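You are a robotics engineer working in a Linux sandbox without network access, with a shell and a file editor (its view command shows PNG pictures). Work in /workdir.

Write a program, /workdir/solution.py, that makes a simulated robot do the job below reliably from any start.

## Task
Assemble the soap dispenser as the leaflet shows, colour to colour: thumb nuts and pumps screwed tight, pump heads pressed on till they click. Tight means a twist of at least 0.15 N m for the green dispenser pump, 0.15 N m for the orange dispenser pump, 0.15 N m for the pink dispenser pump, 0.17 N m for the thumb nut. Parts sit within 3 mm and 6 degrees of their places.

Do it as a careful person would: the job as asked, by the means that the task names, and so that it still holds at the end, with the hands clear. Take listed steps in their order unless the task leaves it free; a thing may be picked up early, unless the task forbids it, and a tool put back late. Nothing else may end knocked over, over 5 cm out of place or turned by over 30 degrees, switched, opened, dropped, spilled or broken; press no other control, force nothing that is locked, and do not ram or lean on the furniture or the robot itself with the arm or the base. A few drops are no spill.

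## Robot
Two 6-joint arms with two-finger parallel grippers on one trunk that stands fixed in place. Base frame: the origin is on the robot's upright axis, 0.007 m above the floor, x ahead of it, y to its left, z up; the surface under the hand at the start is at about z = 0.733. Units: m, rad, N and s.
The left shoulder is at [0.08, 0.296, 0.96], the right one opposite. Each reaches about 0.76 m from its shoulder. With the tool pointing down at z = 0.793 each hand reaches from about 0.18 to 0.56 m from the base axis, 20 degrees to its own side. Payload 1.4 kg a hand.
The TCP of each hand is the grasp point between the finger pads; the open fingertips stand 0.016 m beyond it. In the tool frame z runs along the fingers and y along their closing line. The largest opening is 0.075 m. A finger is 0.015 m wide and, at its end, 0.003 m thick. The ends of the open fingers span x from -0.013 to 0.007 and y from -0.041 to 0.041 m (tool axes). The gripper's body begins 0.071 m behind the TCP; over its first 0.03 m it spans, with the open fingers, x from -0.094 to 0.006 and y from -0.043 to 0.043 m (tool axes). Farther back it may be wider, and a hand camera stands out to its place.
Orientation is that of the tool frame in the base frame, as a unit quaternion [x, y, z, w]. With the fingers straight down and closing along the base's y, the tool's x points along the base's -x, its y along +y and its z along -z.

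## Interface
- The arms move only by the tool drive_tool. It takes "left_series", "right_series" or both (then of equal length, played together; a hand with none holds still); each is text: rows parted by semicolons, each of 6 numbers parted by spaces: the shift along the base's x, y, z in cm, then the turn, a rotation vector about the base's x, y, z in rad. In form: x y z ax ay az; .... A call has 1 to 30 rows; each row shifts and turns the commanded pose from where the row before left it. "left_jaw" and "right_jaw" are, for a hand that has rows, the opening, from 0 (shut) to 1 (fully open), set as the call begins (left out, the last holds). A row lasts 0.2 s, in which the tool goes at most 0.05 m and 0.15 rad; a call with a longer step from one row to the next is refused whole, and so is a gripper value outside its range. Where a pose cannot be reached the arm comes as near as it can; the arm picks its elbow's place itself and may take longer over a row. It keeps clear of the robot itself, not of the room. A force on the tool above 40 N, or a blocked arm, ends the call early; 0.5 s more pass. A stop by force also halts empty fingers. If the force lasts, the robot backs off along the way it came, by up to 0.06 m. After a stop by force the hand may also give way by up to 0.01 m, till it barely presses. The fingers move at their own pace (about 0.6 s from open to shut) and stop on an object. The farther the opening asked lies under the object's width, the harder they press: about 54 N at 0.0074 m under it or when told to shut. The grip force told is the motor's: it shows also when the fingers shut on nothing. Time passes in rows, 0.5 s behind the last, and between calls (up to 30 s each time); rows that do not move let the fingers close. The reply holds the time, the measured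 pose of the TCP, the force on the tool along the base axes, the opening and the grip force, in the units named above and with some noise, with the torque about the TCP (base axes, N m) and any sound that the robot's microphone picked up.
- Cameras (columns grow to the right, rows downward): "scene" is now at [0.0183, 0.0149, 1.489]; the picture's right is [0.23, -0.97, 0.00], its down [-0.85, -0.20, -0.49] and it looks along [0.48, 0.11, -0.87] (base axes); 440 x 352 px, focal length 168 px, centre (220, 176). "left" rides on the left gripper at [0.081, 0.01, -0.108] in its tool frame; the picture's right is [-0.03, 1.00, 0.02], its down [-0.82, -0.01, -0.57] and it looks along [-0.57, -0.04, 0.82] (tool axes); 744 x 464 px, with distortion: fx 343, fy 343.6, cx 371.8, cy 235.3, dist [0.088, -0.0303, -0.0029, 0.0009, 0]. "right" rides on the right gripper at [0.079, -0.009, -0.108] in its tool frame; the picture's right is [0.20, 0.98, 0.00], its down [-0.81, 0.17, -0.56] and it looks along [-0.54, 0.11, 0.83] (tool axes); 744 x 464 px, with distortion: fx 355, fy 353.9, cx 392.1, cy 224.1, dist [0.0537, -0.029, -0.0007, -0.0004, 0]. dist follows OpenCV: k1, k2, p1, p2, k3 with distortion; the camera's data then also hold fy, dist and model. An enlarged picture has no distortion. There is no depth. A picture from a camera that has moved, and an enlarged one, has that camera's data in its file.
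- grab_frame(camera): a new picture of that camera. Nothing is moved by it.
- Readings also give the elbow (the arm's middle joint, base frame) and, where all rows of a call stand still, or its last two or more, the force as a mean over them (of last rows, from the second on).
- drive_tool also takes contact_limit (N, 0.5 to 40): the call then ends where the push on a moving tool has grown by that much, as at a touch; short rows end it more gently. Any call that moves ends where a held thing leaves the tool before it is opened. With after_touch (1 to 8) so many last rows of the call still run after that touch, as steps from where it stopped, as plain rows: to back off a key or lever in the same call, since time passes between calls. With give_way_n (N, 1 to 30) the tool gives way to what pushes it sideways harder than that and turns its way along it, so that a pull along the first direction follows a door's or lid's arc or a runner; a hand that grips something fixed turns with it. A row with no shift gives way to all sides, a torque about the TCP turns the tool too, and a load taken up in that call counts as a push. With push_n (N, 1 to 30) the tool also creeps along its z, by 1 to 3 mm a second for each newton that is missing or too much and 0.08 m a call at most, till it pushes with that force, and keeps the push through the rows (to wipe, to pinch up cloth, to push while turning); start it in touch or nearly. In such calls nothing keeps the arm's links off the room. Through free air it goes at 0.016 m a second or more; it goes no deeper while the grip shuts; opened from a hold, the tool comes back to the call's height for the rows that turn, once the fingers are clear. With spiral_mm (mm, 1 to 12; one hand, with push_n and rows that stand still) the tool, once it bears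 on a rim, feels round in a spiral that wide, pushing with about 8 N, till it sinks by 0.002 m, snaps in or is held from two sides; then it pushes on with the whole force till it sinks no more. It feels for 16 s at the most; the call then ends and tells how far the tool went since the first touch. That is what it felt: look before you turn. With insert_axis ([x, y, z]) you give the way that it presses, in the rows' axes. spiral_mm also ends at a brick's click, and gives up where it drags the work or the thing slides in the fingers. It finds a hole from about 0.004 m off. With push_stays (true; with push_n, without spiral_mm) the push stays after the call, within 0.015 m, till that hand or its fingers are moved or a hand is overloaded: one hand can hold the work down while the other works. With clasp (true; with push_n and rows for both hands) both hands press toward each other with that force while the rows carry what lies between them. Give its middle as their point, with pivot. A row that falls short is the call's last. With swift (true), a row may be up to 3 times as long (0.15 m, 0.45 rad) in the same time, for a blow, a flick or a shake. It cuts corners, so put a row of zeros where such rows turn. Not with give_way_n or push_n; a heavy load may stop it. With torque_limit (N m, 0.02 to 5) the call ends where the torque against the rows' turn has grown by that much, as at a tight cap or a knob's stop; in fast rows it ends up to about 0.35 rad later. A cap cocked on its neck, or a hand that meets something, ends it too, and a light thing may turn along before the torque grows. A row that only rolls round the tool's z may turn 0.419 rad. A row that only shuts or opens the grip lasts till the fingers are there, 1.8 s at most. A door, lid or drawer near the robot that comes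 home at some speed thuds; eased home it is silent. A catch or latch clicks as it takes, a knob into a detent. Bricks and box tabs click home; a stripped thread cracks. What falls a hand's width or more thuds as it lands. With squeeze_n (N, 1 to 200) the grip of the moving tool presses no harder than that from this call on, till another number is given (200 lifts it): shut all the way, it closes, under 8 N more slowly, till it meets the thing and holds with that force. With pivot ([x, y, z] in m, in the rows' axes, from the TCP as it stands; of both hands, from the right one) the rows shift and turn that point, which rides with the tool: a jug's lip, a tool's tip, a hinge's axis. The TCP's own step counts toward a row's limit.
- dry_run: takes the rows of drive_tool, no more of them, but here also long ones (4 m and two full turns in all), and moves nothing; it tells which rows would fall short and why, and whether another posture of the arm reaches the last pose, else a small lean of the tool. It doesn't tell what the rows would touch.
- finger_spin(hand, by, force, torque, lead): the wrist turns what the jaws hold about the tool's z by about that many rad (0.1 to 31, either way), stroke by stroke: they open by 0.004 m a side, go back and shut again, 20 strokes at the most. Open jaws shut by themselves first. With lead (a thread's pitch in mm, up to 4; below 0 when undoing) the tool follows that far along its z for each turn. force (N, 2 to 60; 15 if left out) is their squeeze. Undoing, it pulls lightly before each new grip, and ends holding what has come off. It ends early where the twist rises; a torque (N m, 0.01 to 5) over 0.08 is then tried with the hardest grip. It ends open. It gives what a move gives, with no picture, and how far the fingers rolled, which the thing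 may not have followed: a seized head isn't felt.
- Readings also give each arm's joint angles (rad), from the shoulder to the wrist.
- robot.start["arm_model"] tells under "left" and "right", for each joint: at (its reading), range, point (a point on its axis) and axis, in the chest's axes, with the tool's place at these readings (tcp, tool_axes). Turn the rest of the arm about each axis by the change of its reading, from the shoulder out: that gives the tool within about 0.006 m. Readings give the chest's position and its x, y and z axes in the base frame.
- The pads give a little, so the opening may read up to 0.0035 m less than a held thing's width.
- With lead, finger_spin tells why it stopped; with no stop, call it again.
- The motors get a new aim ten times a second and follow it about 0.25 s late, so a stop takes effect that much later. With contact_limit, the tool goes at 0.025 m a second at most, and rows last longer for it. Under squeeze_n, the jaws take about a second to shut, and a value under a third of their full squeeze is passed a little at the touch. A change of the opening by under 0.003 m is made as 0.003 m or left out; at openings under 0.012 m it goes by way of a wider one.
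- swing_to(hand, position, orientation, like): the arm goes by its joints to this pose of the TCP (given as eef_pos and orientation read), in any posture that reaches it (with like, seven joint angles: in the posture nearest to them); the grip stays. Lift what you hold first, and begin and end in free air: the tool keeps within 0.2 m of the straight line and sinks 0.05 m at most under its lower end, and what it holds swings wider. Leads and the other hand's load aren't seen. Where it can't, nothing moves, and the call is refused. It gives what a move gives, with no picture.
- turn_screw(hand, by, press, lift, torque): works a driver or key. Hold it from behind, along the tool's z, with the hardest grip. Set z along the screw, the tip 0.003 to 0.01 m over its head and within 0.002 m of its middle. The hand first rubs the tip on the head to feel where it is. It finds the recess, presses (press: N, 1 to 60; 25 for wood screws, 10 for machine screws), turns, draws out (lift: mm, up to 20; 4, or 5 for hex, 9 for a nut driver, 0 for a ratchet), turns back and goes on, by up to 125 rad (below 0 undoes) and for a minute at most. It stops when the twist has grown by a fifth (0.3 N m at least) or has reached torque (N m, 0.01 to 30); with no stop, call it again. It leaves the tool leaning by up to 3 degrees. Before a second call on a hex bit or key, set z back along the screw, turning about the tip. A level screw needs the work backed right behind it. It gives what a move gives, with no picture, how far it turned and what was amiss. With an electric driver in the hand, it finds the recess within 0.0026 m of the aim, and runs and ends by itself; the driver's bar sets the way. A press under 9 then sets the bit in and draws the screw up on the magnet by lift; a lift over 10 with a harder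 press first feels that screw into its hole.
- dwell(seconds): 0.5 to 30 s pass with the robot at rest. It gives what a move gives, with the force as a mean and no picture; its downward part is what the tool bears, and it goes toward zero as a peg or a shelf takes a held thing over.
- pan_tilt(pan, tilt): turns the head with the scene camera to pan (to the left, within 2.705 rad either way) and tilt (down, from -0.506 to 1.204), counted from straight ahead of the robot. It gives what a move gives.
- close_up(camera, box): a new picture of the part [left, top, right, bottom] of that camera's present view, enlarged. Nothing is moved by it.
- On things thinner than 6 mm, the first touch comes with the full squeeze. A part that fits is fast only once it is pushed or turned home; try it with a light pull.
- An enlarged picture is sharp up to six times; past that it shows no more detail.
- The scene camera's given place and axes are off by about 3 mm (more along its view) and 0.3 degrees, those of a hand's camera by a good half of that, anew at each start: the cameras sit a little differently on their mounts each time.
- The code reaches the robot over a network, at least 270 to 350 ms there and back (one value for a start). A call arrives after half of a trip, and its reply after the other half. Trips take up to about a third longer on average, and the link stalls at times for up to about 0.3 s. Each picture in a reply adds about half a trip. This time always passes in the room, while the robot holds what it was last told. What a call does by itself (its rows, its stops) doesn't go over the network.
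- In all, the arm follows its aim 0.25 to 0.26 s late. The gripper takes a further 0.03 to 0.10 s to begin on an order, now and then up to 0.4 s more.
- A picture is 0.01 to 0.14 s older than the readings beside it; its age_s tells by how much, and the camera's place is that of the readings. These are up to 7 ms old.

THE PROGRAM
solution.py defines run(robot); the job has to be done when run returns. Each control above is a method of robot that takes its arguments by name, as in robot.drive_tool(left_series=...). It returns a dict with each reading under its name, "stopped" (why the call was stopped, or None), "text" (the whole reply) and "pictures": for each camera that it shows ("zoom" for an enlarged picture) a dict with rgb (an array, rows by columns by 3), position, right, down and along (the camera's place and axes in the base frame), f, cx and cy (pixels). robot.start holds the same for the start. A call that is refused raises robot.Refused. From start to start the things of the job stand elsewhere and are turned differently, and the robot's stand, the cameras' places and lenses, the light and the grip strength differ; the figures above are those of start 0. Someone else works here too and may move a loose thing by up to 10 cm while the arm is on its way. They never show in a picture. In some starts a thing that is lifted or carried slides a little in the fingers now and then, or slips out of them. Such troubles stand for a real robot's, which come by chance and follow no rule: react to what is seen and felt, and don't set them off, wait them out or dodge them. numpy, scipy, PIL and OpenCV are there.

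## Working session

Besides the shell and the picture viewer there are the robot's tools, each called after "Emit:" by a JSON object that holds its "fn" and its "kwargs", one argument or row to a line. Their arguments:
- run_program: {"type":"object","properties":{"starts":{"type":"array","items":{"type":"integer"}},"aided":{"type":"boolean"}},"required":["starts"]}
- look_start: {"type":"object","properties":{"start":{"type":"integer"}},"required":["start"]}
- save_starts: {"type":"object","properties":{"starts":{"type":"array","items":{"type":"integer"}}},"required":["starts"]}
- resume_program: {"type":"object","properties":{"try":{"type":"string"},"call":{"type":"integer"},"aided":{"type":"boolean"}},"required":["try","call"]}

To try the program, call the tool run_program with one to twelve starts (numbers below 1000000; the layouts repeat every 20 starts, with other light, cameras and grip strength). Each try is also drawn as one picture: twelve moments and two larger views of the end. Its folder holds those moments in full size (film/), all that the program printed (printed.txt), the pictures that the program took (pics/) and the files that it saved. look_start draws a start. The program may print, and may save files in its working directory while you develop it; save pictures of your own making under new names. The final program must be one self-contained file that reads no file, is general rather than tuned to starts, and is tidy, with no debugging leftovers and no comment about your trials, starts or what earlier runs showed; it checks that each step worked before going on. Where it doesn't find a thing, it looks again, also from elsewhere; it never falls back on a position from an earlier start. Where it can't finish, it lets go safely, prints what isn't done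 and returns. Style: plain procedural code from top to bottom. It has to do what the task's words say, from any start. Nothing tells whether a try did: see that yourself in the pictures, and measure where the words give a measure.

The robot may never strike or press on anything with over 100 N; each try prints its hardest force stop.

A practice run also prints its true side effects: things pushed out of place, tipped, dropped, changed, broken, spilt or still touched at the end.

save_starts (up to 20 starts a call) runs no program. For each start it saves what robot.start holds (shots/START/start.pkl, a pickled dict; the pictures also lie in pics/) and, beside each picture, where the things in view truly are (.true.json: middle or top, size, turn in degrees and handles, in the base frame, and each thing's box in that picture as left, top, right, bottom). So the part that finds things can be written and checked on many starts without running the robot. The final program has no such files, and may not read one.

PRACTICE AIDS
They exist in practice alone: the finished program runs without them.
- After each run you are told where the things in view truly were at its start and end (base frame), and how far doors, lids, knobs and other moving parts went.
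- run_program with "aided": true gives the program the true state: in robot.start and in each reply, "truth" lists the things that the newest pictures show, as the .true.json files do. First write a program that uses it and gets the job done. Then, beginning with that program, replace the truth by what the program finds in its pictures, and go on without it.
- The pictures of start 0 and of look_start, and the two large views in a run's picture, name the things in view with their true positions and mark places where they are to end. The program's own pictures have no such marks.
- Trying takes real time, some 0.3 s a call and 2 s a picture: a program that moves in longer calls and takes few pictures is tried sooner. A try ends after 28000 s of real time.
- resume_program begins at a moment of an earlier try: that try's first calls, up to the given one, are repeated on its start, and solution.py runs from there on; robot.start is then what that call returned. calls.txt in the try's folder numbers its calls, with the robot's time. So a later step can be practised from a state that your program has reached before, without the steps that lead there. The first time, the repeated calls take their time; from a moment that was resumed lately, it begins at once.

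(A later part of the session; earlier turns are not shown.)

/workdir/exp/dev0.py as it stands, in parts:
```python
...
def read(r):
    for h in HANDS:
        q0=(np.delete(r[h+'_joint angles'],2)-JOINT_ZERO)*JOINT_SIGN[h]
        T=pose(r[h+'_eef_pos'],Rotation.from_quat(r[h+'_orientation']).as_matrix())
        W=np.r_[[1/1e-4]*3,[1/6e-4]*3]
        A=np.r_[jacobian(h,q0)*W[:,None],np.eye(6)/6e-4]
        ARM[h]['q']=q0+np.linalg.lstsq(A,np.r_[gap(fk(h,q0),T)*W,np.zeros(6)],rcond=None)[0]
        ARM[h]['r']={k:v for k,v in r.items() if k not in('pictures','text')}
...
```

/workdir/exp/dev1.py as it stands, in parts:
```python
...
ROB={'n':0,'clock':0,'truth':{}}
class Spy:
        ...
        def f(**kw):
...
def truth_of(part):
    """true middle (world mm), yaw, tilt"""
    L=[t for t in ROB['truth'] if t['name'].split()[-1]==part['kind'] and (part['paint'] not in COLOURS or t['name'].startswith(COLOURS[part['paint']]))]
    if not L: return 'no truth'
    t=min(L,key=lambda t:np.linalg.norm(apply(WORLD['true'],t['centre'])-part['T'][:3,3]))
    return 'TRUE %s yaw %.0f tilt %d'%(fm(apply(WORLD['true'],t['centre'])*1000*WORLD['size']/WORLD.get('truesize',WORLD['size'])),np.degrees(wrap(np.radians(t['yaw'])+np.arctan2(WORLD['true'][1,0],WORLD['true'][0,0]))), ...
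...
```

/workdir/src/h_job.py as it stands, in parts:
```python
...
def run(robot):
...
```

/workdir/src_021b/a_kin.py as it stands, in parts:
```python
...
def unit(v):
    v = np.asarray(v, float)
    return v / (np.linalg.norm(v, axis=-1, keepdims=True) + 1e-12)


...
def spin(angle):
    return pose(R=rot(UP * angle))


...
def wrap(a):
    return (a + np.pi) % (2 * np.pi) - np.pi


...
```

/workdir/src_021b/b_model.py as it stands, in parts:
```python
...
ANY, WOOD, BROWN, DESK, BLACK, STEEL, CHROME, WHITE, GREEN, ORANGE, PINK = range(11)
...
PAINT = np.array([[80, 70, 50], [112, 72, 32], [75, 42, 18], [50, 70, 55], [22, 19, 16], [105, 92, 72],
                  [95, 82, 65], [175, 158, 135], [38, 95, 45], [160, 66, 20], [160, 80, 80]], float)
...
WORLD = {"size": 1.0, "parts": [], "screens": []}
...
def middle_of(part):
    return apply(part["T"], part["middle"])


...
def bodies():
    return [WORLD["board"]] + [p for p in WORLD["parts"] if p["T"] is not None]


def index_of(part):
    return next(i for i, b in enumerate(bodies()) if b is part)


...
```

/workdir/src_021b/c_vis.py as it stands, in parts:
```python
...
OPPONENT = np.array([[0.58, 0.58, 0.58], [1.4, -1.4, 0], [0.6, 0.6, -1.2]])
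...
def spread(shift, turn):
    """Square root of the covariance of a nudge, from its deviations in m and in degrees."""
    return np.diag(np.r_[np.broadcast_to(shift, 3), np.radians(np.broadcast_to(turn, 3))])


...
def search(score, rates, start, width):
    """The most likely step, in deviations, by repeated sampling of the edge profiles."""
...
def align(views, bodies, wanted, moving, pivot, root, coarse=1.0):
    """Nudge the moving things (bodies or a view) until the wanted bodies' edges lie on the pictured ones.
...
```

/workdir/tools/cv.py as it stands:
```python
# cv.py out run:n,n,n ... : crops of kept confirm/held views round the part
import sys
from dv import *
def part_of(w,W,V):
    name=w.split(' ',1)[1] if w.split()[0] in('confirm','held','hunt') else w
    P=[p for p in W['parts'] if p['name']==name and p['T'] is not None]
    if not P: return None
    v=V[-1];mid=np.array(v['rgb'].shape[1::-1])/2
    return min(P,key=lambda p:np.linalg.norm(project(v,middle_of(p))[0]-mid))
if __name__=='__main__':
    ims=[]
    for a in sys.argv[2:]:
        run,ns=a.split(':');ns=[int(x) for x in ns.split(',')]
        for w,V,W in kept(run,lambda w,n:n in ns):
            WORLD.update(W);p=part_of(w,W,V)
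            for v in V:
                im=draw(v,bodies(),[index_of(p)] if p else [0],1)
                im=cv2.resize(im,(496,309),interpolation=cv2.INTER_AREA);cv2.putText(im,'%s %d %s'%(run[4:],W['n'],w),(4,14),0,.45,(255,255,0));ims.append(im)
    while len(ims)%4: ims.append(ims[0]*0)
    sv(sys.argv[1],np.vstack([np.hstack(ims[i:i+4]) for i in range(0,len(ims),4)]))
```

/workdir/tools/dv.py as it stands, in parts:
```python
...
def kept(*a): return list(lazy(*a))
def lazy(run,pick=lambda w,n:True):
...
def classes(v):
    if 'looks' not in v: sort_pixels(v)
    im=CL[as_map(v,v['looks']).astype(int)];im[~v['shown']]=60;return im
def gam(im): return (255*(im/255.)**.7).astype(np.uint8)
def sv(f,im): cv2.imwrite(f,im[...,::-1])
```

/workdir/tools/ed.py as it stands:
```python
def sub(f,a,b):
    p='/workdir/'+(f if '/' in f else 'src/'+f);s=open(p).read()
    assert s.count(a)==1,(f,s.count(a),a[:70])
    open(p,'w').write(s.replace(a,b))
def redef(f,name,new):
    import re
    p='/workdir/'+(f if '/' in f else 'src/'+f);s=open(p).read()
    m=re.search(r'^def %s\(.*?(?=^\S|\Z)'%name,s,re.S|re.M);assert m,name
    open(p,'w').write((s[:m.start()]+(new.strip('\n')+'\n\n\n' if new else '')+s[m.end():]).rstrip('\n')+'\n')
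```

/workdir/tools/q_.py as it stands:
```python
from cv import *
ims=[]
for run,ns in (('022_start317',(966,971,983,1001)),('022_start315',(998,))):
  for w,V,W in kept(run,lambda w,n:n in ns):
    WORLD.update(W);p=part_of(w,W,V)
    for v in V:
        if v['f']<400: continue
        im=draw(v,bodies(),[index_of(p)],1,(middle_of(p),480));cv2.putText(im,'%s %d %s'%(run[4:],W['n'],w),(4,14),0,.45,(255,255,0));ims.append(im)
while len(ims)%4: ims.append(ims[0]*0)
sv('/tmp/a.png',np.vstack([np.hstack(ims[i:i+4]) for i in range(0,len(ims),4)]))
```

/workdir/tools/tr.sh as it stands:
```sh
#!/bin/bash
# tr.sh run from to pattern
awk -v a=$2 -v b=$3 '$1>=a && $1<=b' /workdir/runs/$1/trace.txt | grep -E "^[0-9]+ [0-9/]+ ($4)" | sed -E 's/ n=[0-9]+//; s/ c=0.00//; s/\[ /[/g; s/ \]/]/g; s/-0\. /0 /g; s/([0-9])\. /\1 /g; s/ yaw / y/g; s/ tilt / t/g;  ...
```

View /tmp/a.png

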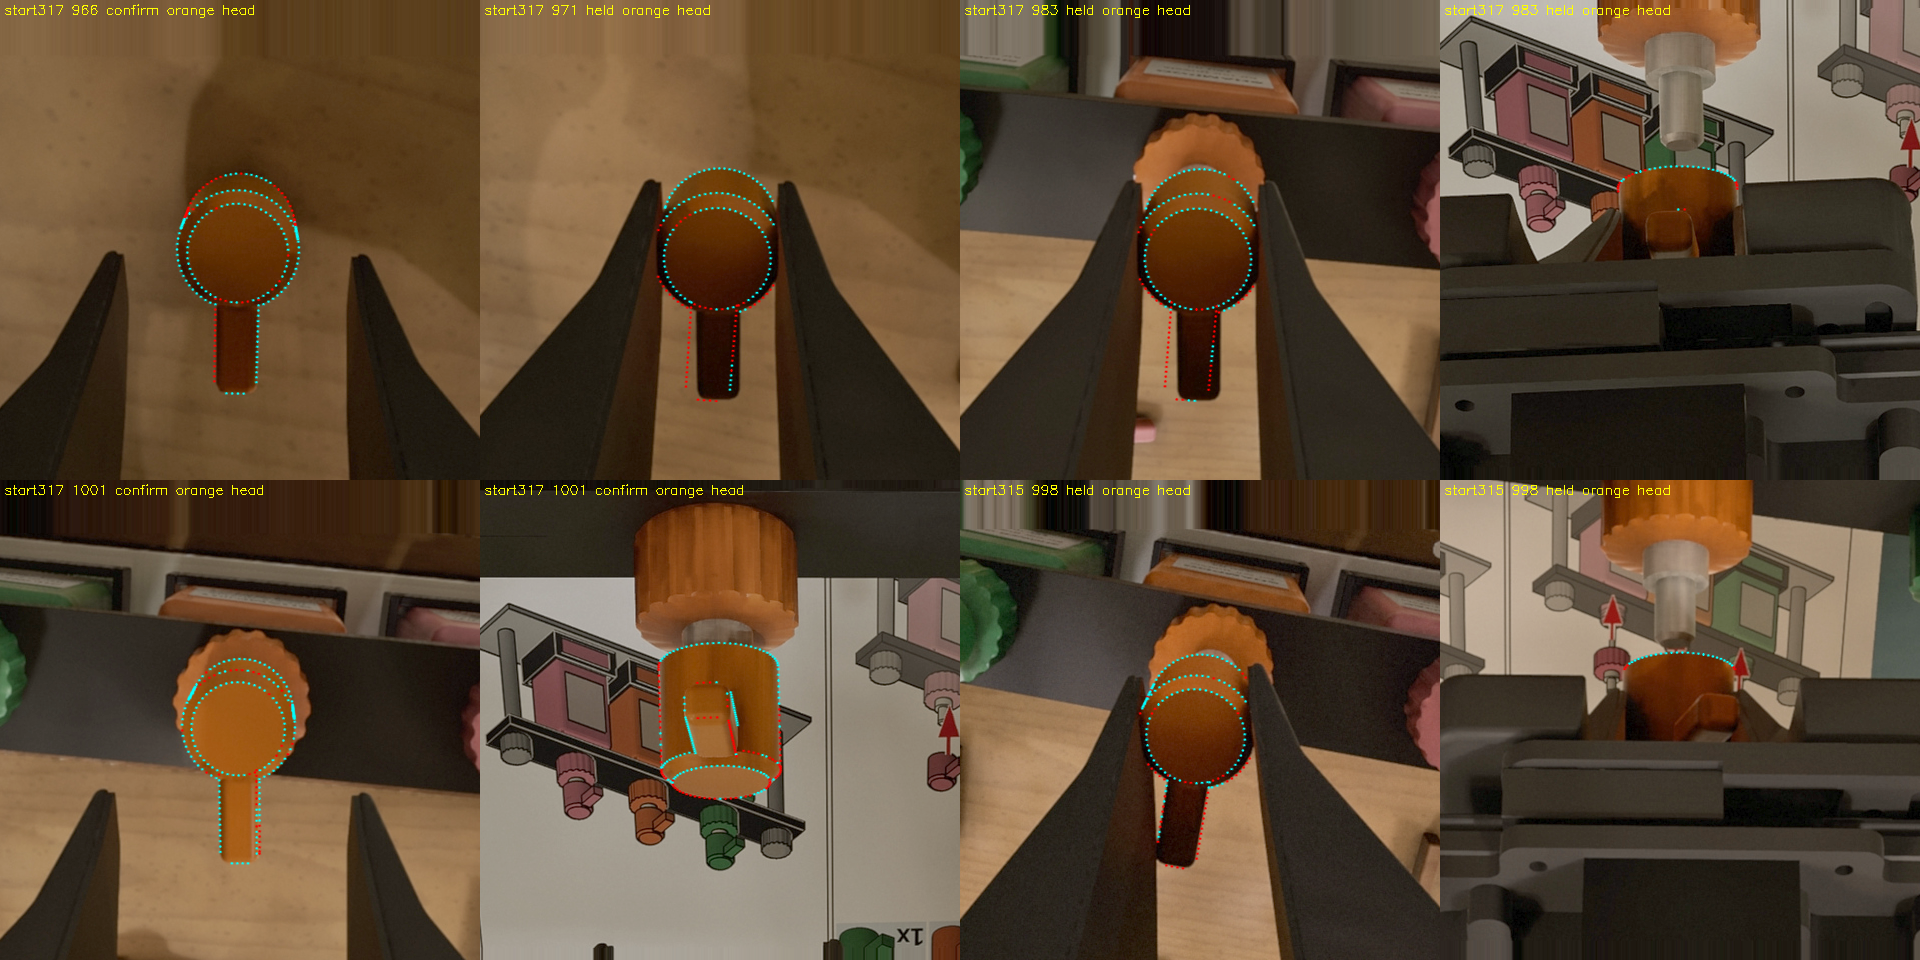

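```bash
cd /workdir; sed -n '/^def expected_edges/,/^def align/p' src/c_vis.py; sed -n 1,22p src/b_model.py | cut -c1-200
```

```text
def expected_edges(view, bodies, wanted, spacing=5):
    """Visible edge points of the wanted bodies, with the paints to either side of them."""
    piles = []
    for i in wanted:
        T = bodies[i]["T"]
        eye = apply(inv(T), view["T"][:3, 3])
        sharp, local, tangent, kind = contour(bodies[i]["shape"], eye, spacing * np.linalg.norm(eye) / view["f"])
        piles.append((apply(T, sharp), tangent @ T[:3, :3].T, local, np.full(len(local), i), kind))
    sharp, tangent, local, owner, kind = (np.concatenate(p) for p in zip(*piles))
    uv, depth = project(view, sharp)
    keep = in_sight(view, uv, FINGER) & past_fingers(view, sharp) & (depth > 0.03)
    sharp, tangent, local, owner, kind, uv, depth = (a[keep] for a in (sharp, tangent, local, owner, kind, uv, depth))
    normal = unit(project(view, sharp + 1e-4 * tangent)[0] - uv)[:, ::-1] * [-1, 1]
    sides = np.r_[uv - 1.2 * normal, uv + 1.2 * normal, uv]
    seen, who, paint, face = (a.reshape(3, -1) for a in cast(bodies + WORLD["screens"], view, sides))
    differs = (paint[0] != paint[1]) | (face[0] != face[1]) | (np.abs(seen[0] - seen[1]) > 0.008)
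    keep = np.where(kind == DOME, who[0] != who[1], differs) & (seen[2] > depth - 0.0008)
    return {"local": local[keep], "owner": owner[keep], "normal": normal[keep], "paints": paint[:2, keep].T}


def placed(edges, bodies):
    T = np.array([b["T"] for b in bodies])[edges["owner"]]
    return np.einsum("nij,nj->ni", T[:, :3, :3], edges["local"]) + T[:, :3, 3]


def profiles(view, edges, uv, reach):
    """How much the picture looks like each expected edge, at whole pixels along its normal."""
    n = edges["normal"]
    line = (uv[:, None] + np.arange(-reach - 1, reach + 2)[:, None] * n[:, None]).astype(np.float32)
    along = (n[:, None, ::-1] * [-1.5, 1.5]).astype(np.float32)
    strip = sum(cv2.remap(view["soft"], line + s * along, None, cv2.INTER_LINEAR, borderMode=cv2.BORDER_REPLICATE)
                for s in (-1, 0, 1)) / 3
    step = strip[:, 2:] - strip[:, :-2]
    seen = step / (cv2.blur(strip, (7, 1))[:, 1:-1] + 10) @ OPPONENT.T
    a, b = edges["paints"].T
    wanted = unit(np.log((PAINT[b] + 10) / (PAINT[a] + 10)) @ OPPONENT.T)
    strength = np.linalg.norm(seen, axis=2)
    agree = np.clip((seen * wanted[:, None]).sum(2) / (strength + 1e-6) + 0.15, 0, 1) ** 2
    unsure = (a == b) | np.isin(a, (ANY, CHROME)) | np.isin(b, (ANY, CHROME))
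    score = np.where(unsure[:, None], 0.6, agree) * strength ** 2 / (strength ** 2 + 0.2 ** 2)
    return score.astype(np.float32), np.linalg.norm(step, axis=2)


def candidates(score, slope, count=3):
    """Sub-pixel offsets and scores of the best few steps in each profile."""
    a, b, c = slope[:, :-2], slope[:, 1:-1], slope[:, 2:]
    worth = np.where((b >= a) & (b > c), score[:, 1:-1] * np.sqrt(b / (b.max(1, keepdims=True) + 1e-6)), 0)
    offset = np.arange(b.shape[1]) - (b.shape[1] - 1) / 2 + np.clip((a - c) / np.minimum(2 * (a - 2 * b + c), -1e-6), -1, 1)
    best = np.argsort(-worth, axis=1)[:, :count]
    return np.take_along_axis(offset, best, 1), np.take_along_axis(worth, best, 1)


def spread(shift, turn):
    """Square root of the covariance of a nudge, from its deviations in m and in degrees."""
    return np.diag(np.r_[np.broadcast_to(shift, 3), np.radians(np.broadcast_to(turn, 3))])


def edge_rates(view, edges, X, pivot):
    """Pixels that each edge moves along its normal for a nudge of its body about the pivot."""
    uv, depth = project(view, X)
    n = edges["normal"]
    g = np.c_[n * view["f"], -(n * (uv - view["c"])).sum(1)] / depth[:, None] @ view["T"][:3, :3].T
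    return np.c_[g, np.cross(X - pivot, g)]


def search(score, rates, start, width):
    """The most likely step, in deviations, by repeated sampling of the edge profiles."""
    rng = np.random.default_rng(0)
    pick = rng.permutation(len(score))[:450]
    score, rates = score[pick], rates[pick].astype(np.float32)
    reach = (score.shape[1] - 1) // 2
    rows = np.arange(len(score)) * score.shape[1]
    mean, cover = np.zeros(len(start)), np.eye(len(start)) * width ** 2
    for _ in range(9):
        blur = np.clip(0.22 * np.sqrt(np.median(((rates @ cover) * rates).sum(1))), 0.8, 6)
        table = cv2.GaussianBlur(cv2.dilate(score, np.ones((1, 2 * int(blur) + 1))), (0, 1), blur)
        table[:, [0, -1]] = table.mean()
        steps = rng.multivariate_normal(mean, cover, 700).astype(np.float32)
        at = np.clip(steps @ rates.T + reach + 0.5, 0, 2 * reach).astype(int)
        merit = table.ravel()[rows + at].mean(1) - 0.002 * ((steps + start) ** 2).sum(1)
        best = steps[np.argsort(-merit)[:25]]
        mean, cover = best[:10].mean(0), 0.9 * np.cov(best.T) + 0.1 * cover
    return mean


def align(views, bodies, wanted, moving, pivot, root, coarse=1.0):


# ---------------------------------------------------------------- the kit

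ANY, WOOD, BROWN, DESK, BLACK, STEEL, CHROME, WHITE, GREEN, ORANGE, PINK = range(11)
COLOURS = {GREEN: "green", ORANGE: "orange", PINK: "pink"}
PAINT = np.array([[80, 70, 50], [112, 72, 32], [75, 42, 18], [50, 70, 55], [22, 19, 16], [105, 92, 72],
                  [95, 82, 65], [175, 158, 135], [38, 95, 45], [160, 66, 20], [160, 80, 80]], float)
BOX, ROD, HOLE, DOME = range(4)
POCKET_PITCH, POST_X, FLOOR_Z, SHOULDER_Z, STUD_Z, RACK_X, RACK_Z, DESK_Z = 66, 120, 3.5, 83.8, 101.5, 220, 53.8, -12.5
BAR_TOP, PUMP_Z, HEAD_Z = 91.7, 92.7, 115
RACK_HOLES = (-135, -55, 25)
CONTENTS = {"bottle": COLOURS, "bar": [BLACK], "pump": COLOURS, "head": COLOURS, "nut": [CHROME, CHROME]}
# Heights (mm) over its seat at which a part meets the rim of its counterpart, and at which it comes to rest on it.
DROPS = {"bottle": (20, 0), "bar": (18, 0), "nut": (10, 5.8), "pump": (10.5, 7.1), "head": (12.3, 9.8)}

# The world frame stands on the board under the holder's middle: x along the holder, y to the leaflet.
WORLD = {"size": 1.0, "parts": [], "screens": []}
WORK_AREA = np.array([[-0.43, -0.24], [0.38, 0.19]])


def box(paint, x, y, z, rounding=0.0):
```

```bash
cd /workdir/tools; grep -n "^OPPONENT" ../src/c_vis.py; cat > hy.py <<'E'
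# head yaw accuracy on kept views, from perturbed starts
from cv import *
from multiprocessing import Pool
import dv,re,os
def one(run):
    out=[]
    for w,V,W in lazy(run,lambda w,n:w.split()[0] in('held','confirm') and w.endswith('head')):
        WORLD.update(W);ROB['truth']=W['truth'];p=part_of(w,W,V);V=[v for v in V if v['f']>400]
        if p is None or p['T'][2,2]<.99 or not V: continue
        t=float(re.search(r'yaw (\S+)',truth_of(p))[1]);T=p['T'];T=T@spin(np.radians(t)-np.arctan2(T[1,0],T[0,0]))
        for d in (-4,4):
            p['T']=T@spin(np.radians(d));f=align(V,bodies(),[index_of(p)],[p],middle_of(p),spread(.001,[.7,.7,2.5]))
            out.append((run[-3:],W['n'],w,np.degrees(wrap(np.arctan2(p['T'][1,0],p['T'][0,0])-np.radians(t))),f['found'],f['score']))
    return out
if __name__=='__main__':
    R=sum(Pool(2).map(one,[os.path.basename(d) for d in sorted(glob.glob('/workdir/runs/'+sys.argv[1])) if '315' not in d],1),[])
    for c in ('green','orange','pink'):
        for k in ('held','confirm'):
            E=np.array([r[3:] for r in R if r[2]==f'{k} {c} head']);print(c,k,len(E),'rms %.2f  >2.5: %d  found %.2f score %.2f'%(np.sqrt((E[:,0]**2).mean()),(abs(E[:,0])>2.5).sum(),*E[:,1:].mean(0)))
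    print(' '.join('%s:%d:%.0f'%(r[0],r[1],r[3]) for r in R if abs(r[3])>2.5))
E
time python3 hy.py '022*'; python3 - <<'E'
from ed import *
sub('c_vis.py','''    unsure = (a == b)''','''    in_shade = np.clip((unit(seen[..., 1:]) * unit(wanted[:, None, 1:])).sum(2) + 0.15, 0, 1) ** 2
    agree = np.maximum(agree, 0.6 * in_shade * (np.maximum(a, b) >= GREEN)[:, None])
    unsure = (a == b)''')
E
python3 hy.py '022*'
```

```text
5:OPPONENT = np.array([[0.58, 0.58, 0.58], [1.4, -1.4, 0], [0.6, 0.6, -1.2]])
green held 48 rms 0.94  >2.5: 1  found 0.66 score 0.30
green confirm 40 rms 1.15  >2.5: 2  found 0.66 score 0.27
orange held 44 rms 1.74  >2.5: 5  found 0.67 score 0.29
orange confirm 34 rms 0.52  >2.5: 0  found 0.69 score 0.29
pink held 52 rms 1.90  >2.5: 10  found 0.63 score 0.29
pink confirm 42 rms 0.68  >2.5: 1  found 0.70 score 0.37
303:863:-3 303:863:3 303:895:-3 303:899:-4 303:903:-4 303:903:3 304:980:-3 304:1000:-3 304:1000:5 304:1004:-6 310:906:-4 317:63:-5 317:63:3 317:896:-3 317:971:-5 317:979:-6 317:983:-4 317:987:-4 317:987:4
green held 48 rms 0.75  >2.5: 0  found 0.70 score 0.32
green confirm 40 rms 0.96  >2.5: 2  found 0.72 score 0.31
orange held 44 rms 0.48  >2.5: 0  found 0.75 score 0.34
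orange confirm 34 rms 0.48  >2.5: 0  found 0.76 score 0.34
pink held 52 rms 1.48  >2.5: 5  found 0.70 score 0.32
pink confirm 42 rms 0.65  >2.5: 1  found 0.74 score 0.38
304:980:-3 304:1000:5 304:1004:-3 304:1004:4 310:906:-4 310:906:4 317:63:-3 317:63:3
real	0m19.025s
user	0m37.355s
sys	0m0.283s
```

```bash
cd /workdir/tools; sed -i "s/for run,ns in .*/for run,ns in (('022_start304',(1000,1004)),('022_start310',(906,)),('022_start317',(63,))):/" q_.py; python3 q_.py
```

```text
(no output)
```

View /tmp/a.png

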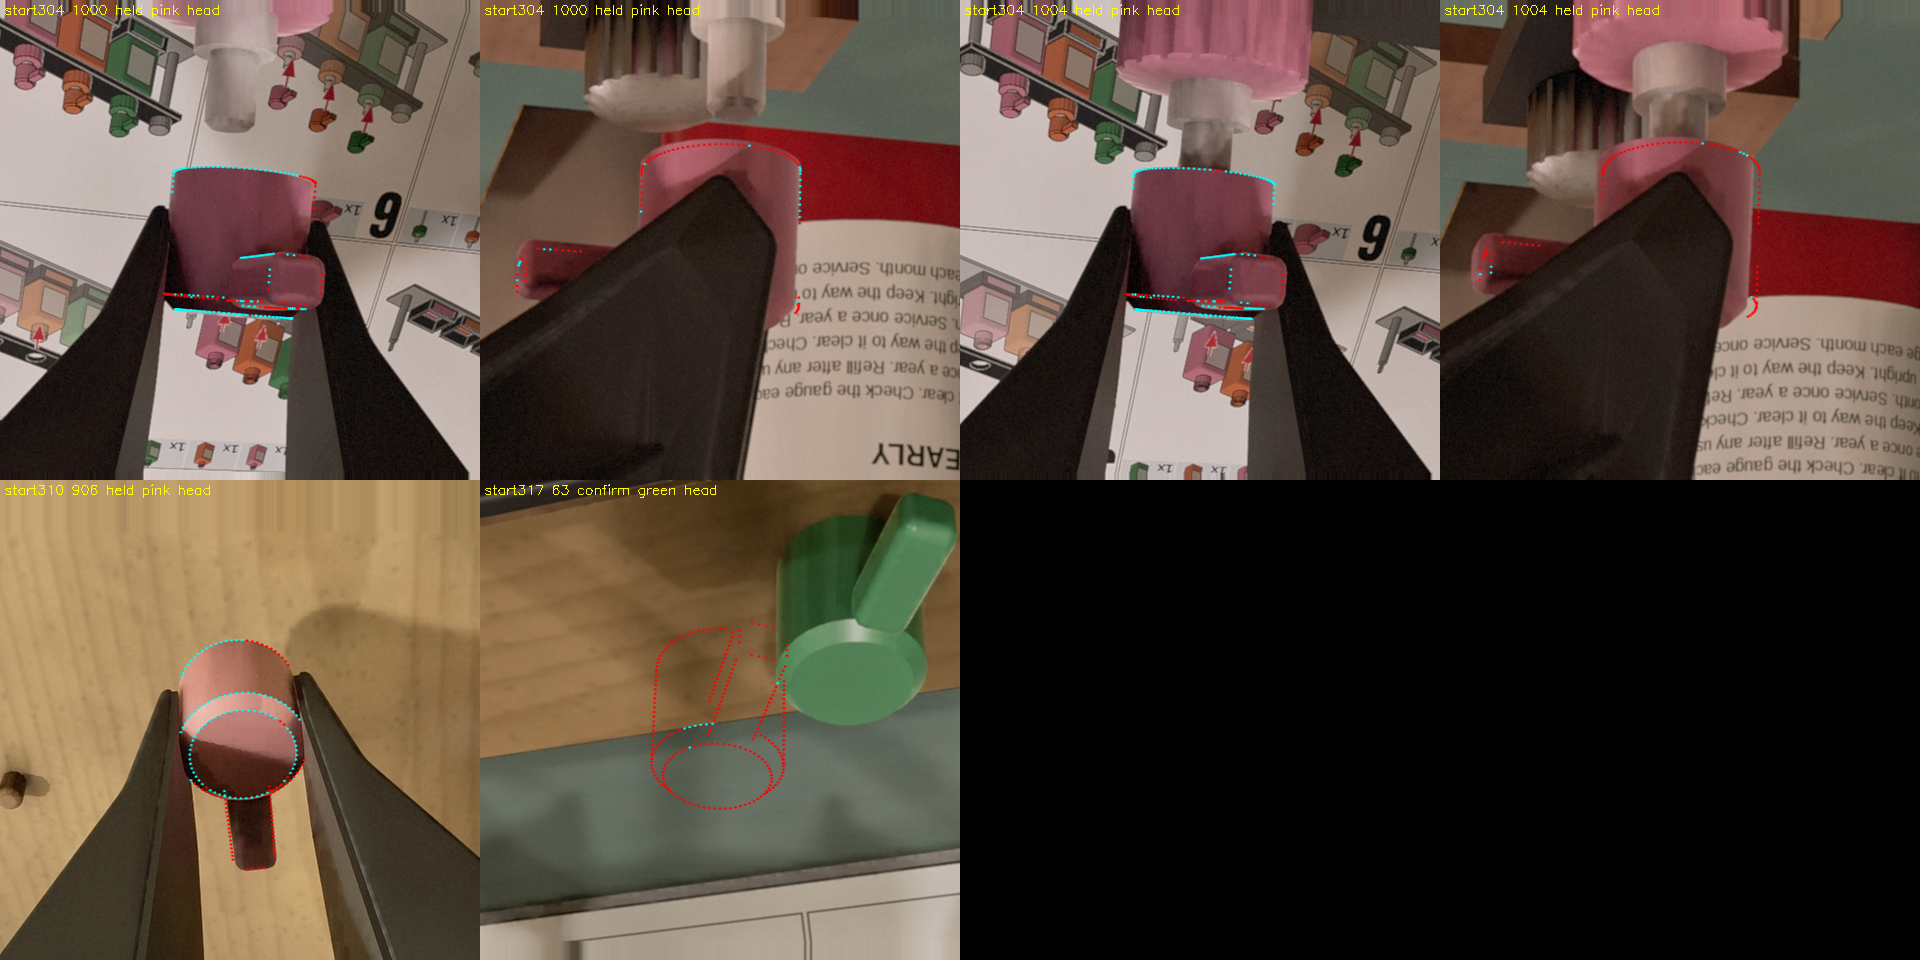

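```bash
cd /workdir/tools; python3 - <<'E'
from ed import *
s=open('/workdir/src/c_vis.py').read()
a=s.index('    wanted = unit(np.log((PAINT[b]');b=s.index('    unsure = (a == b)')
s=s[:a]+'''    strength, agree = np.linalg.norm(seen, axis=2), 0
    for light, trust in ((1, 1), (0.5, 0.7), (0.2, 0.5)):
        paints = np.log(np.r_[PAINT[:GREEN], light * PAINT[GREEN:]] + 10)
        wanted = unit((paints[b] - paints[a]) @ OPPONENT.T)
        agree = np.maximum(agree, trust * np.clip((seen * wanted[:, None]).sum(2) / (strength + 1e-6) + 0.15, 0, 1) ** 2)
'''+s[b:]
open('/workdir/src/c_vis.py','w').write(s)
E
python3 hy.py '022*'; python3 reg.py '019*' | tail -12 | cut -c1-160; cat herr.py | head -30; cat neg.py
```

```text
green held 48 rms 0.74  >2.5: 1  found 0.72 score 0.33
green confirm 40 rms 1.03  >2.5: 2  found 0.69 score 0.29
orange held 44 rms 0.55  >2.5: 0  found 0.73 score 0.34
orange confirm 34 rms 0.50  >2.5: 0  found 0.69 score 0.29
pink held 52 rms 1.25  >2.5: 3  found 0.72 score 0.33
pink confirm 42 rms 0.59  >2.5: 1  found 0.75 score 0.39
303:936:3 304:980:-3 304:1000:-5 304:1000:5 304:1004:-3 317:63:-3 317:63:4
130 checked
101 11 survey orange head sure=0 [ 4.5 69.7 8.8] yaw -41 tilt 90.0 TRUE [ 4. 65. 10.] yaw -90 tilt 0
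109 11 survey orange head sure=0 [-216.4 -162.3 10.3] yaw 63 tilt 180.0 TRUE [-216. -162.3 9.8] yaw -107 tilt 0
109 11 survey nut sure=0 
109 227 pink b pink bottle sure=0 [69.7 0.4 48.9] yaw -3 tilt 0.0 TRUE [65.3 -2.7 54. ] yaw -1 tilt 4
109 280 pink b pink bottle sure=0 [72.9 -1.1 48.8] yaw -3 tilt 0.0 TRUE [65.3 -2.7 54. ] yaw -1 tilt 4
114 9 survey nut sure=0 [51.1 99.2 0.3] yaw 71 tilt 78.1 TRUE [ 48.9 101.6 1. ] yaw -164 tilt 38
114 34 nut nut sure=0 [115.1 1.5 101.6] yaw 0 tilt 0.0 TRUE [167.7 -40.8 8. ] yaw -159 tilt 0
114 41 nut nut sure=0 [49.8 98.9 -0.9] yaw 78 tilt 83.7 TRUE [ 48.9 101.6 1. ] yaw -164 tilt 38
# herr.py run... : error of accepted in-hand estimate against the truth, one line per pick
import sys,re,numpy as np
def vec(s): return np.array([float(x) for x in s.split()])
for run in sys.argv[1:]:
    L=open('/workdir/runs/%s/trace.txt'%run).read().split('\n');cur=None;pair=[];out=[]
    for l in L:
        m=re.match(r'(\d+) \S+ do (.*?) (left|right) (\w+) lean (\S+)',l)
        if m: cur=['%s %s %s %s %s:'%(m[1],m[2],m[3][0],m[4][0],m[5])];out.append(cur)
        m=re.match(r'(\d+) \S+ held .* s=(\S+) .* at \[(.*?)\] yaw (\S+) tilt (\S+) TRUE \[(.*?)\] yaw (\S+) tilt (\S+)',l)
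        if m:
            pair.append((float(m[2])-.03*len(pair),vec(m[3])-vec(m[6]),float(m[5])-float(m[8])))
            if len(pair)==2:
                k=int(pair[1][0]>pair[0][0]);e=pair[k][1];cur.append('%.0f/%+.0f%s'%(np.hypot(*e[:2]),e[2],'*'*k));pair=[]
        if 'TROUBLE' in l and cur and len(cur)>1: cur.append('<'+l.split('TROUBLE')[1][:40]+'>');cur=['']
    print(run)
    for c in out:
        if len(c)>1: print('  ',' '.join(c[:15]),'...%d'%len(c) if len(c)>15 else '',c[-1] if len(c)>15 else '')
# positives / negatives for confirm()
import sys
from cv import *
import collections
rng=np.random.default_rng(0);R=collections.defaultdict(list)
for run in sys.argv[1:]:
    for w,V,W in kept(run,lambda w,n:w.startswith('confirm')):
        WORLD.update(W);p=part_of(w,W,V);T0=p['T'];weigh_pixels(V[0],p)
        for k in range(5 if p['kind']=='nut' else 2):
            a=rng.uniform(0,6.3);d=(2.2*min(p['radius'],.025) if k else 0)*np.array([np.cos(a),np.sin(a),0])
            p['T']=shifted(T0,d)
            f=align(V[-1:],bodies(),[index_of(p)],[p],middle_of(p),resting_doubt(p,.0015,2))
            if f['count']>25: R[p['kind'],k>0].append((f['found'],f['score'],coverage(V[0],p)))
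for k in sorted(R):
    a=np.array(R[k]);print(k,len(a),*[n+fm(np.percentile(a[:,i],[0,10,50,90,100]),2) for i,n in enumerate(('found','score','cov'))])
```

```bash
cd /workdir/tools; python3 neg.py 022_start303 022_start310 022_start317 | cut -c1-170; python3 herr.py 022_start303 022_start304 022_start317| cut -c1-110 | grep -v bottle
```

```text
('bar', False) 9 found[0.52 0.55 0.64 0.94 0.97] score[0.28 0.31 0.4 0.63 0.63] cov[-0.18 -0.08 0.07 0.57 0.58]
('bar', True) 9 found[0.1 0.1 0.16 0.29 0.56] score[0.03 0.04 0.06 0.14 0.35] cov[-0.45 -0.39 -0.2 -0.1 -0.01]
('bottle', False) 27 found[0.52 0.58 0.68 0.79 0.85] score[0.22 0.29 0.38 0.47 0.55] cov[0.36 0.45 0.62 0.76 0.94]
('bottle', True) 27 found[0.05 0.05 0.14 0.22 0.31] score[0.01 0.02 0.05 0.09 0.12] cov[-0.9 -0.74 -0.41 -0.17 -0.07]
('head', False) 44 found[0.06 0.56 0.73 0.86 0.96] score[0.02 0.22 0.31 0.49 0.55] cov[-1.4 0.02 1.03 1.25 1.46]
('head', True) 41 found[0. 0. 0.04 0.17 0.23] score[0. 0.01 0.01 0.06 0.1 ] cov[-1.6 -1.39 -1.08 -0.29 -0.02]
('nut', False) 32 found[0.3 0.45 0.57 0.75 0.8 ] score[0.09 0.15 0.2 0.28 0.32] cov[-0.06 -0. 0.17 0.57 0.63]
('nut', True) 128 found[0. 0.03 0.14 0.28 0.38] score[0. 0.01 0.05 0.09 0.14] cov[-0.86 -0.84 -0.51 -0.02 0.11]
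('pump', False) 45 found[0.47 0.59 0.67 0.78 0.8 ] score[0.23 0.26 0.34 0.42 0.44] cov[0.15 0.22 0.36 0.72 0.76]
('pump', True) 45 found[0. 0.04 0.13 0.23 0.84] score[0. 0.01 0.05 0.08 0.33] cov[-0.77 -0.73 -0.57 -0.27 0. ]
022_start303
   147 bar l T 10.: 0/-1 1/+0 1/-0  
   190 nut l T 50.: 1/+1 0/+1 0/+2 0/+1  
   412 nut l T -40.: 0/+2 1/+1 1/+0 1/+1  
   521 orange pump r T 60.: 1/+1 1/-1 1/-1 1/-0 1/+0  
   628 green pump r T 50.: 2/-0 0/+0 1/+0 1/-0 1/+0  
   728 pink pump r T 50.: 1/+0 1/-0 1/-0 1/+1 1/-0  
   844 pink head l F -10.: 1/+0 1/-1  
   873 pink head l T -40.: 0/-0 1/-1 1/-2 1/-1 < pink head it isn't where it was expecte>  
   924 green head l T 50.: 0/+0 1/+0 0/+0 0/+0  
   978 orange head l T -20.: 1/+1 0/+0 1/+0 1/+0  
022_start304
   164 bar l T 30.: 1/-1* 1/-0 1/-0  
   201 nut l T -40.: 0/+1 0/-3 0/+2* 2/-2  
   354 nut r T 60.: 1/+1* 1/+1 2/+1 2/+1  
   560 pink pump r T 60.: 2/+0 1/+1 1/+0 0/+0 1/-0  
   714 orange pump r T 50.: 1/-0 1/+0 0/+0 0/-0 0/+0  
   827 green pump r T 40.: 1/+0 1/+0 0/-0 0/+0 1/-0  
   940 pink head l F 0.: 1/+0 0/-1  
   971 pink head r T 50.: 0/+0* 1/+0 1/+0* 2/-0  
   1023 orange head r T 40.: 1/-0 1/-0 1/+0 1/-0  
   1066 green head l T 30.: 1/+0 0/+0 0/-0 1/+0  
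022_start317
   34 pink head l F 113.06: 1/-1* 1/-0*  
   70 green head l F 30.: 0/+0* 1/-0  
   205 bar l T 10.: 2/+0 1/+1 1/+0  
   245 nut l T 40.: 2/+2* 0/+1 1/+1 1/+1  
   415 nut l T -40.: 2/-2* 2/+1 1/+0 1/-0  
   535 green pump r T 60.: 1/+0 0/+0 0/+0 4/+0 4/-0 1/+0 0/+0 0/+0  
   652 orange pump r T 40.: 1/+1 1/+1 1/+1 1/+0 1/+1  
   761 pink pump r T 40.: 2/+0 0/+0 1/+1 0/+1 1/+1  
   883 green head l T -10.: 2/+1 1/+0 1/+0 0/+0  
   933 orange head l F 0.: 2/+0 3/-0*  
   959 orange head l T -20.: 2/+0 1/+1 1/-0 1/+0  
   1007 pink head l F -90.: 1/+1 2/+0  
   1036 pink head l F -60.: 2/-0* 1/+0  
   1064 pink head l T 30.: 2/+1* 1/+0 1/+0 1/+1  
```

```bash
cd /workdir; tools/tr.sh 022_start306 0 330 'recognised nut|TROUBLE|early nut' 200 | grep -v '(0)' | head -50
```

```text
10 recognised nut (15) 0.84 0.73 [12 -217.8 -0.6] y-178 t90.0 | 0.81 0.60 [166.4 -92.2 9.5] y-0 t0.0 TRUE [11.5 -220.1 -2.] y-177 t90
10 recognised nut (5) 0.81 0.60 [166.4 -92.2 9.5] y-0 t0.0 | 0.74 0.48 [164.8 -93.4 6.9] y-0 t180.0 TRUE [169 -92.4 7.9] y-77 t0
31 early nut 1.39 1.39
31 early nut 0.36 0.36
184 recognised nut (36) 1.26 0.77 [169.2 -92.2 9.5] y-0 t0.0 | 0.86 0.49 [169.4 -92.4 6.7] y-0 t180.0 TRUE [169 -92.4 7.9] y-77 t0
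184 recognised nut (1) 1.33 0.80 [169.2 -92.1 9.5] y-0 t2.4 TRUE [169 -92.4 7.9] y-77 t0
328 recognised nut (27) 0.46 0.60 [11.6 -217.4 -0.9] y-177 t90.0 | 0.43 0.56 [14.7 -215.9 -1.4] y0 t119.8 TRUE [11.5 -220.1 -2.] y-177 t90
328 recognised nut (8) 0.00 0.00 [121.3 0 102.1] y0 t0.0 | 0.00 0.00 [121.3 0 108.] y0 t0.0 TRUE [-120.9 1.3 100.6] y143 t0
```

```bash
cd /workdir; tools/tr.sh 022_start306 328 480 'recognised nut|TROUBLE|early nut|seen' 170 | grep -v '(0)' | grep -E 'TROUBLE|-21[0-9]|seen' | head -20; cd tools; cat > kv.py <<'E'
# kv.py out run:n,n : kept views (left) with colour classes (right)
from cv import *
ims=[]
for a in sys.argv[2:]:
    run,ns=a.split(':');ns=[int(x) for x in ns.split(',')]
    for w,V,W in kept(run,lambda w,n:n in ns):
        WORLD.update(W)
        for v in V: ims.append(cv2.resize(np.hstack([gam(v['rgb']),classes(v)]),(1488,464)))
sv(sys.argv[1],np.vstack(ims))
E
python3 kv.py /tmp/a.png 022_start306:328;  sed -n '/^def bodies/,/^def tops_under/p' ../src/f_find.py | sed -n '/^def sort_pixels/,$p'
```

```text
328 recognised nut (27) 0.46 0.60 [11.6 -217.4 -0.9] y-177 t90.0 | 0.43 0.56 [14.7 -215.9 -1.4] y0 t119.8 TRUE [11.5 -220.1 -2.] y-177 t90
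397 TROUBLE nut it isn't to be found
405 recognised nut (13) 0.81 0.83 [11.9 -222.4 -0.6] y1 t90.0 | 0.76 0.72 [11.7 -217.8 -0.6] y-177 t90.0 TRUE [11.5 -220.1 -2.] y-177 t90
409 recognised nut (9) 0.28 0.58 [11.6 -217.2 -0.9] y-177 t90.0 | 0.00 0.00 [121.3 0 102.1] y0 t0.0 TRUE [11.5 -220.1 -2.] y-177 t90
480 TROUBLE nut it isn't to be foundTraceback (most recent call last):
  File "/workdir/tools/kv.py", line 8, in <module>
    for v in V: ims.append(cv2.resize(np.hstack([gam(v['rgb']),classes(v)]),(1488,464)))
                                      ~~~~~~~~~^^^^^^^^^^^^^^^^^^^^^^^^^^^^
    return _nx.concatenate(arrs, 1, dtype=dtype, casting=casting)
           ~~~~~~~~~~~~~~~^^^^^^^^^^^^^^^^^^^^^^^^^^^^^^^^^^^^^^^
ValueError: all the input array dimensions except for the concatenation axis must match exactly, but along dimension 0, the array at index 0 has size 462 and the array at index 1 has size 231
```

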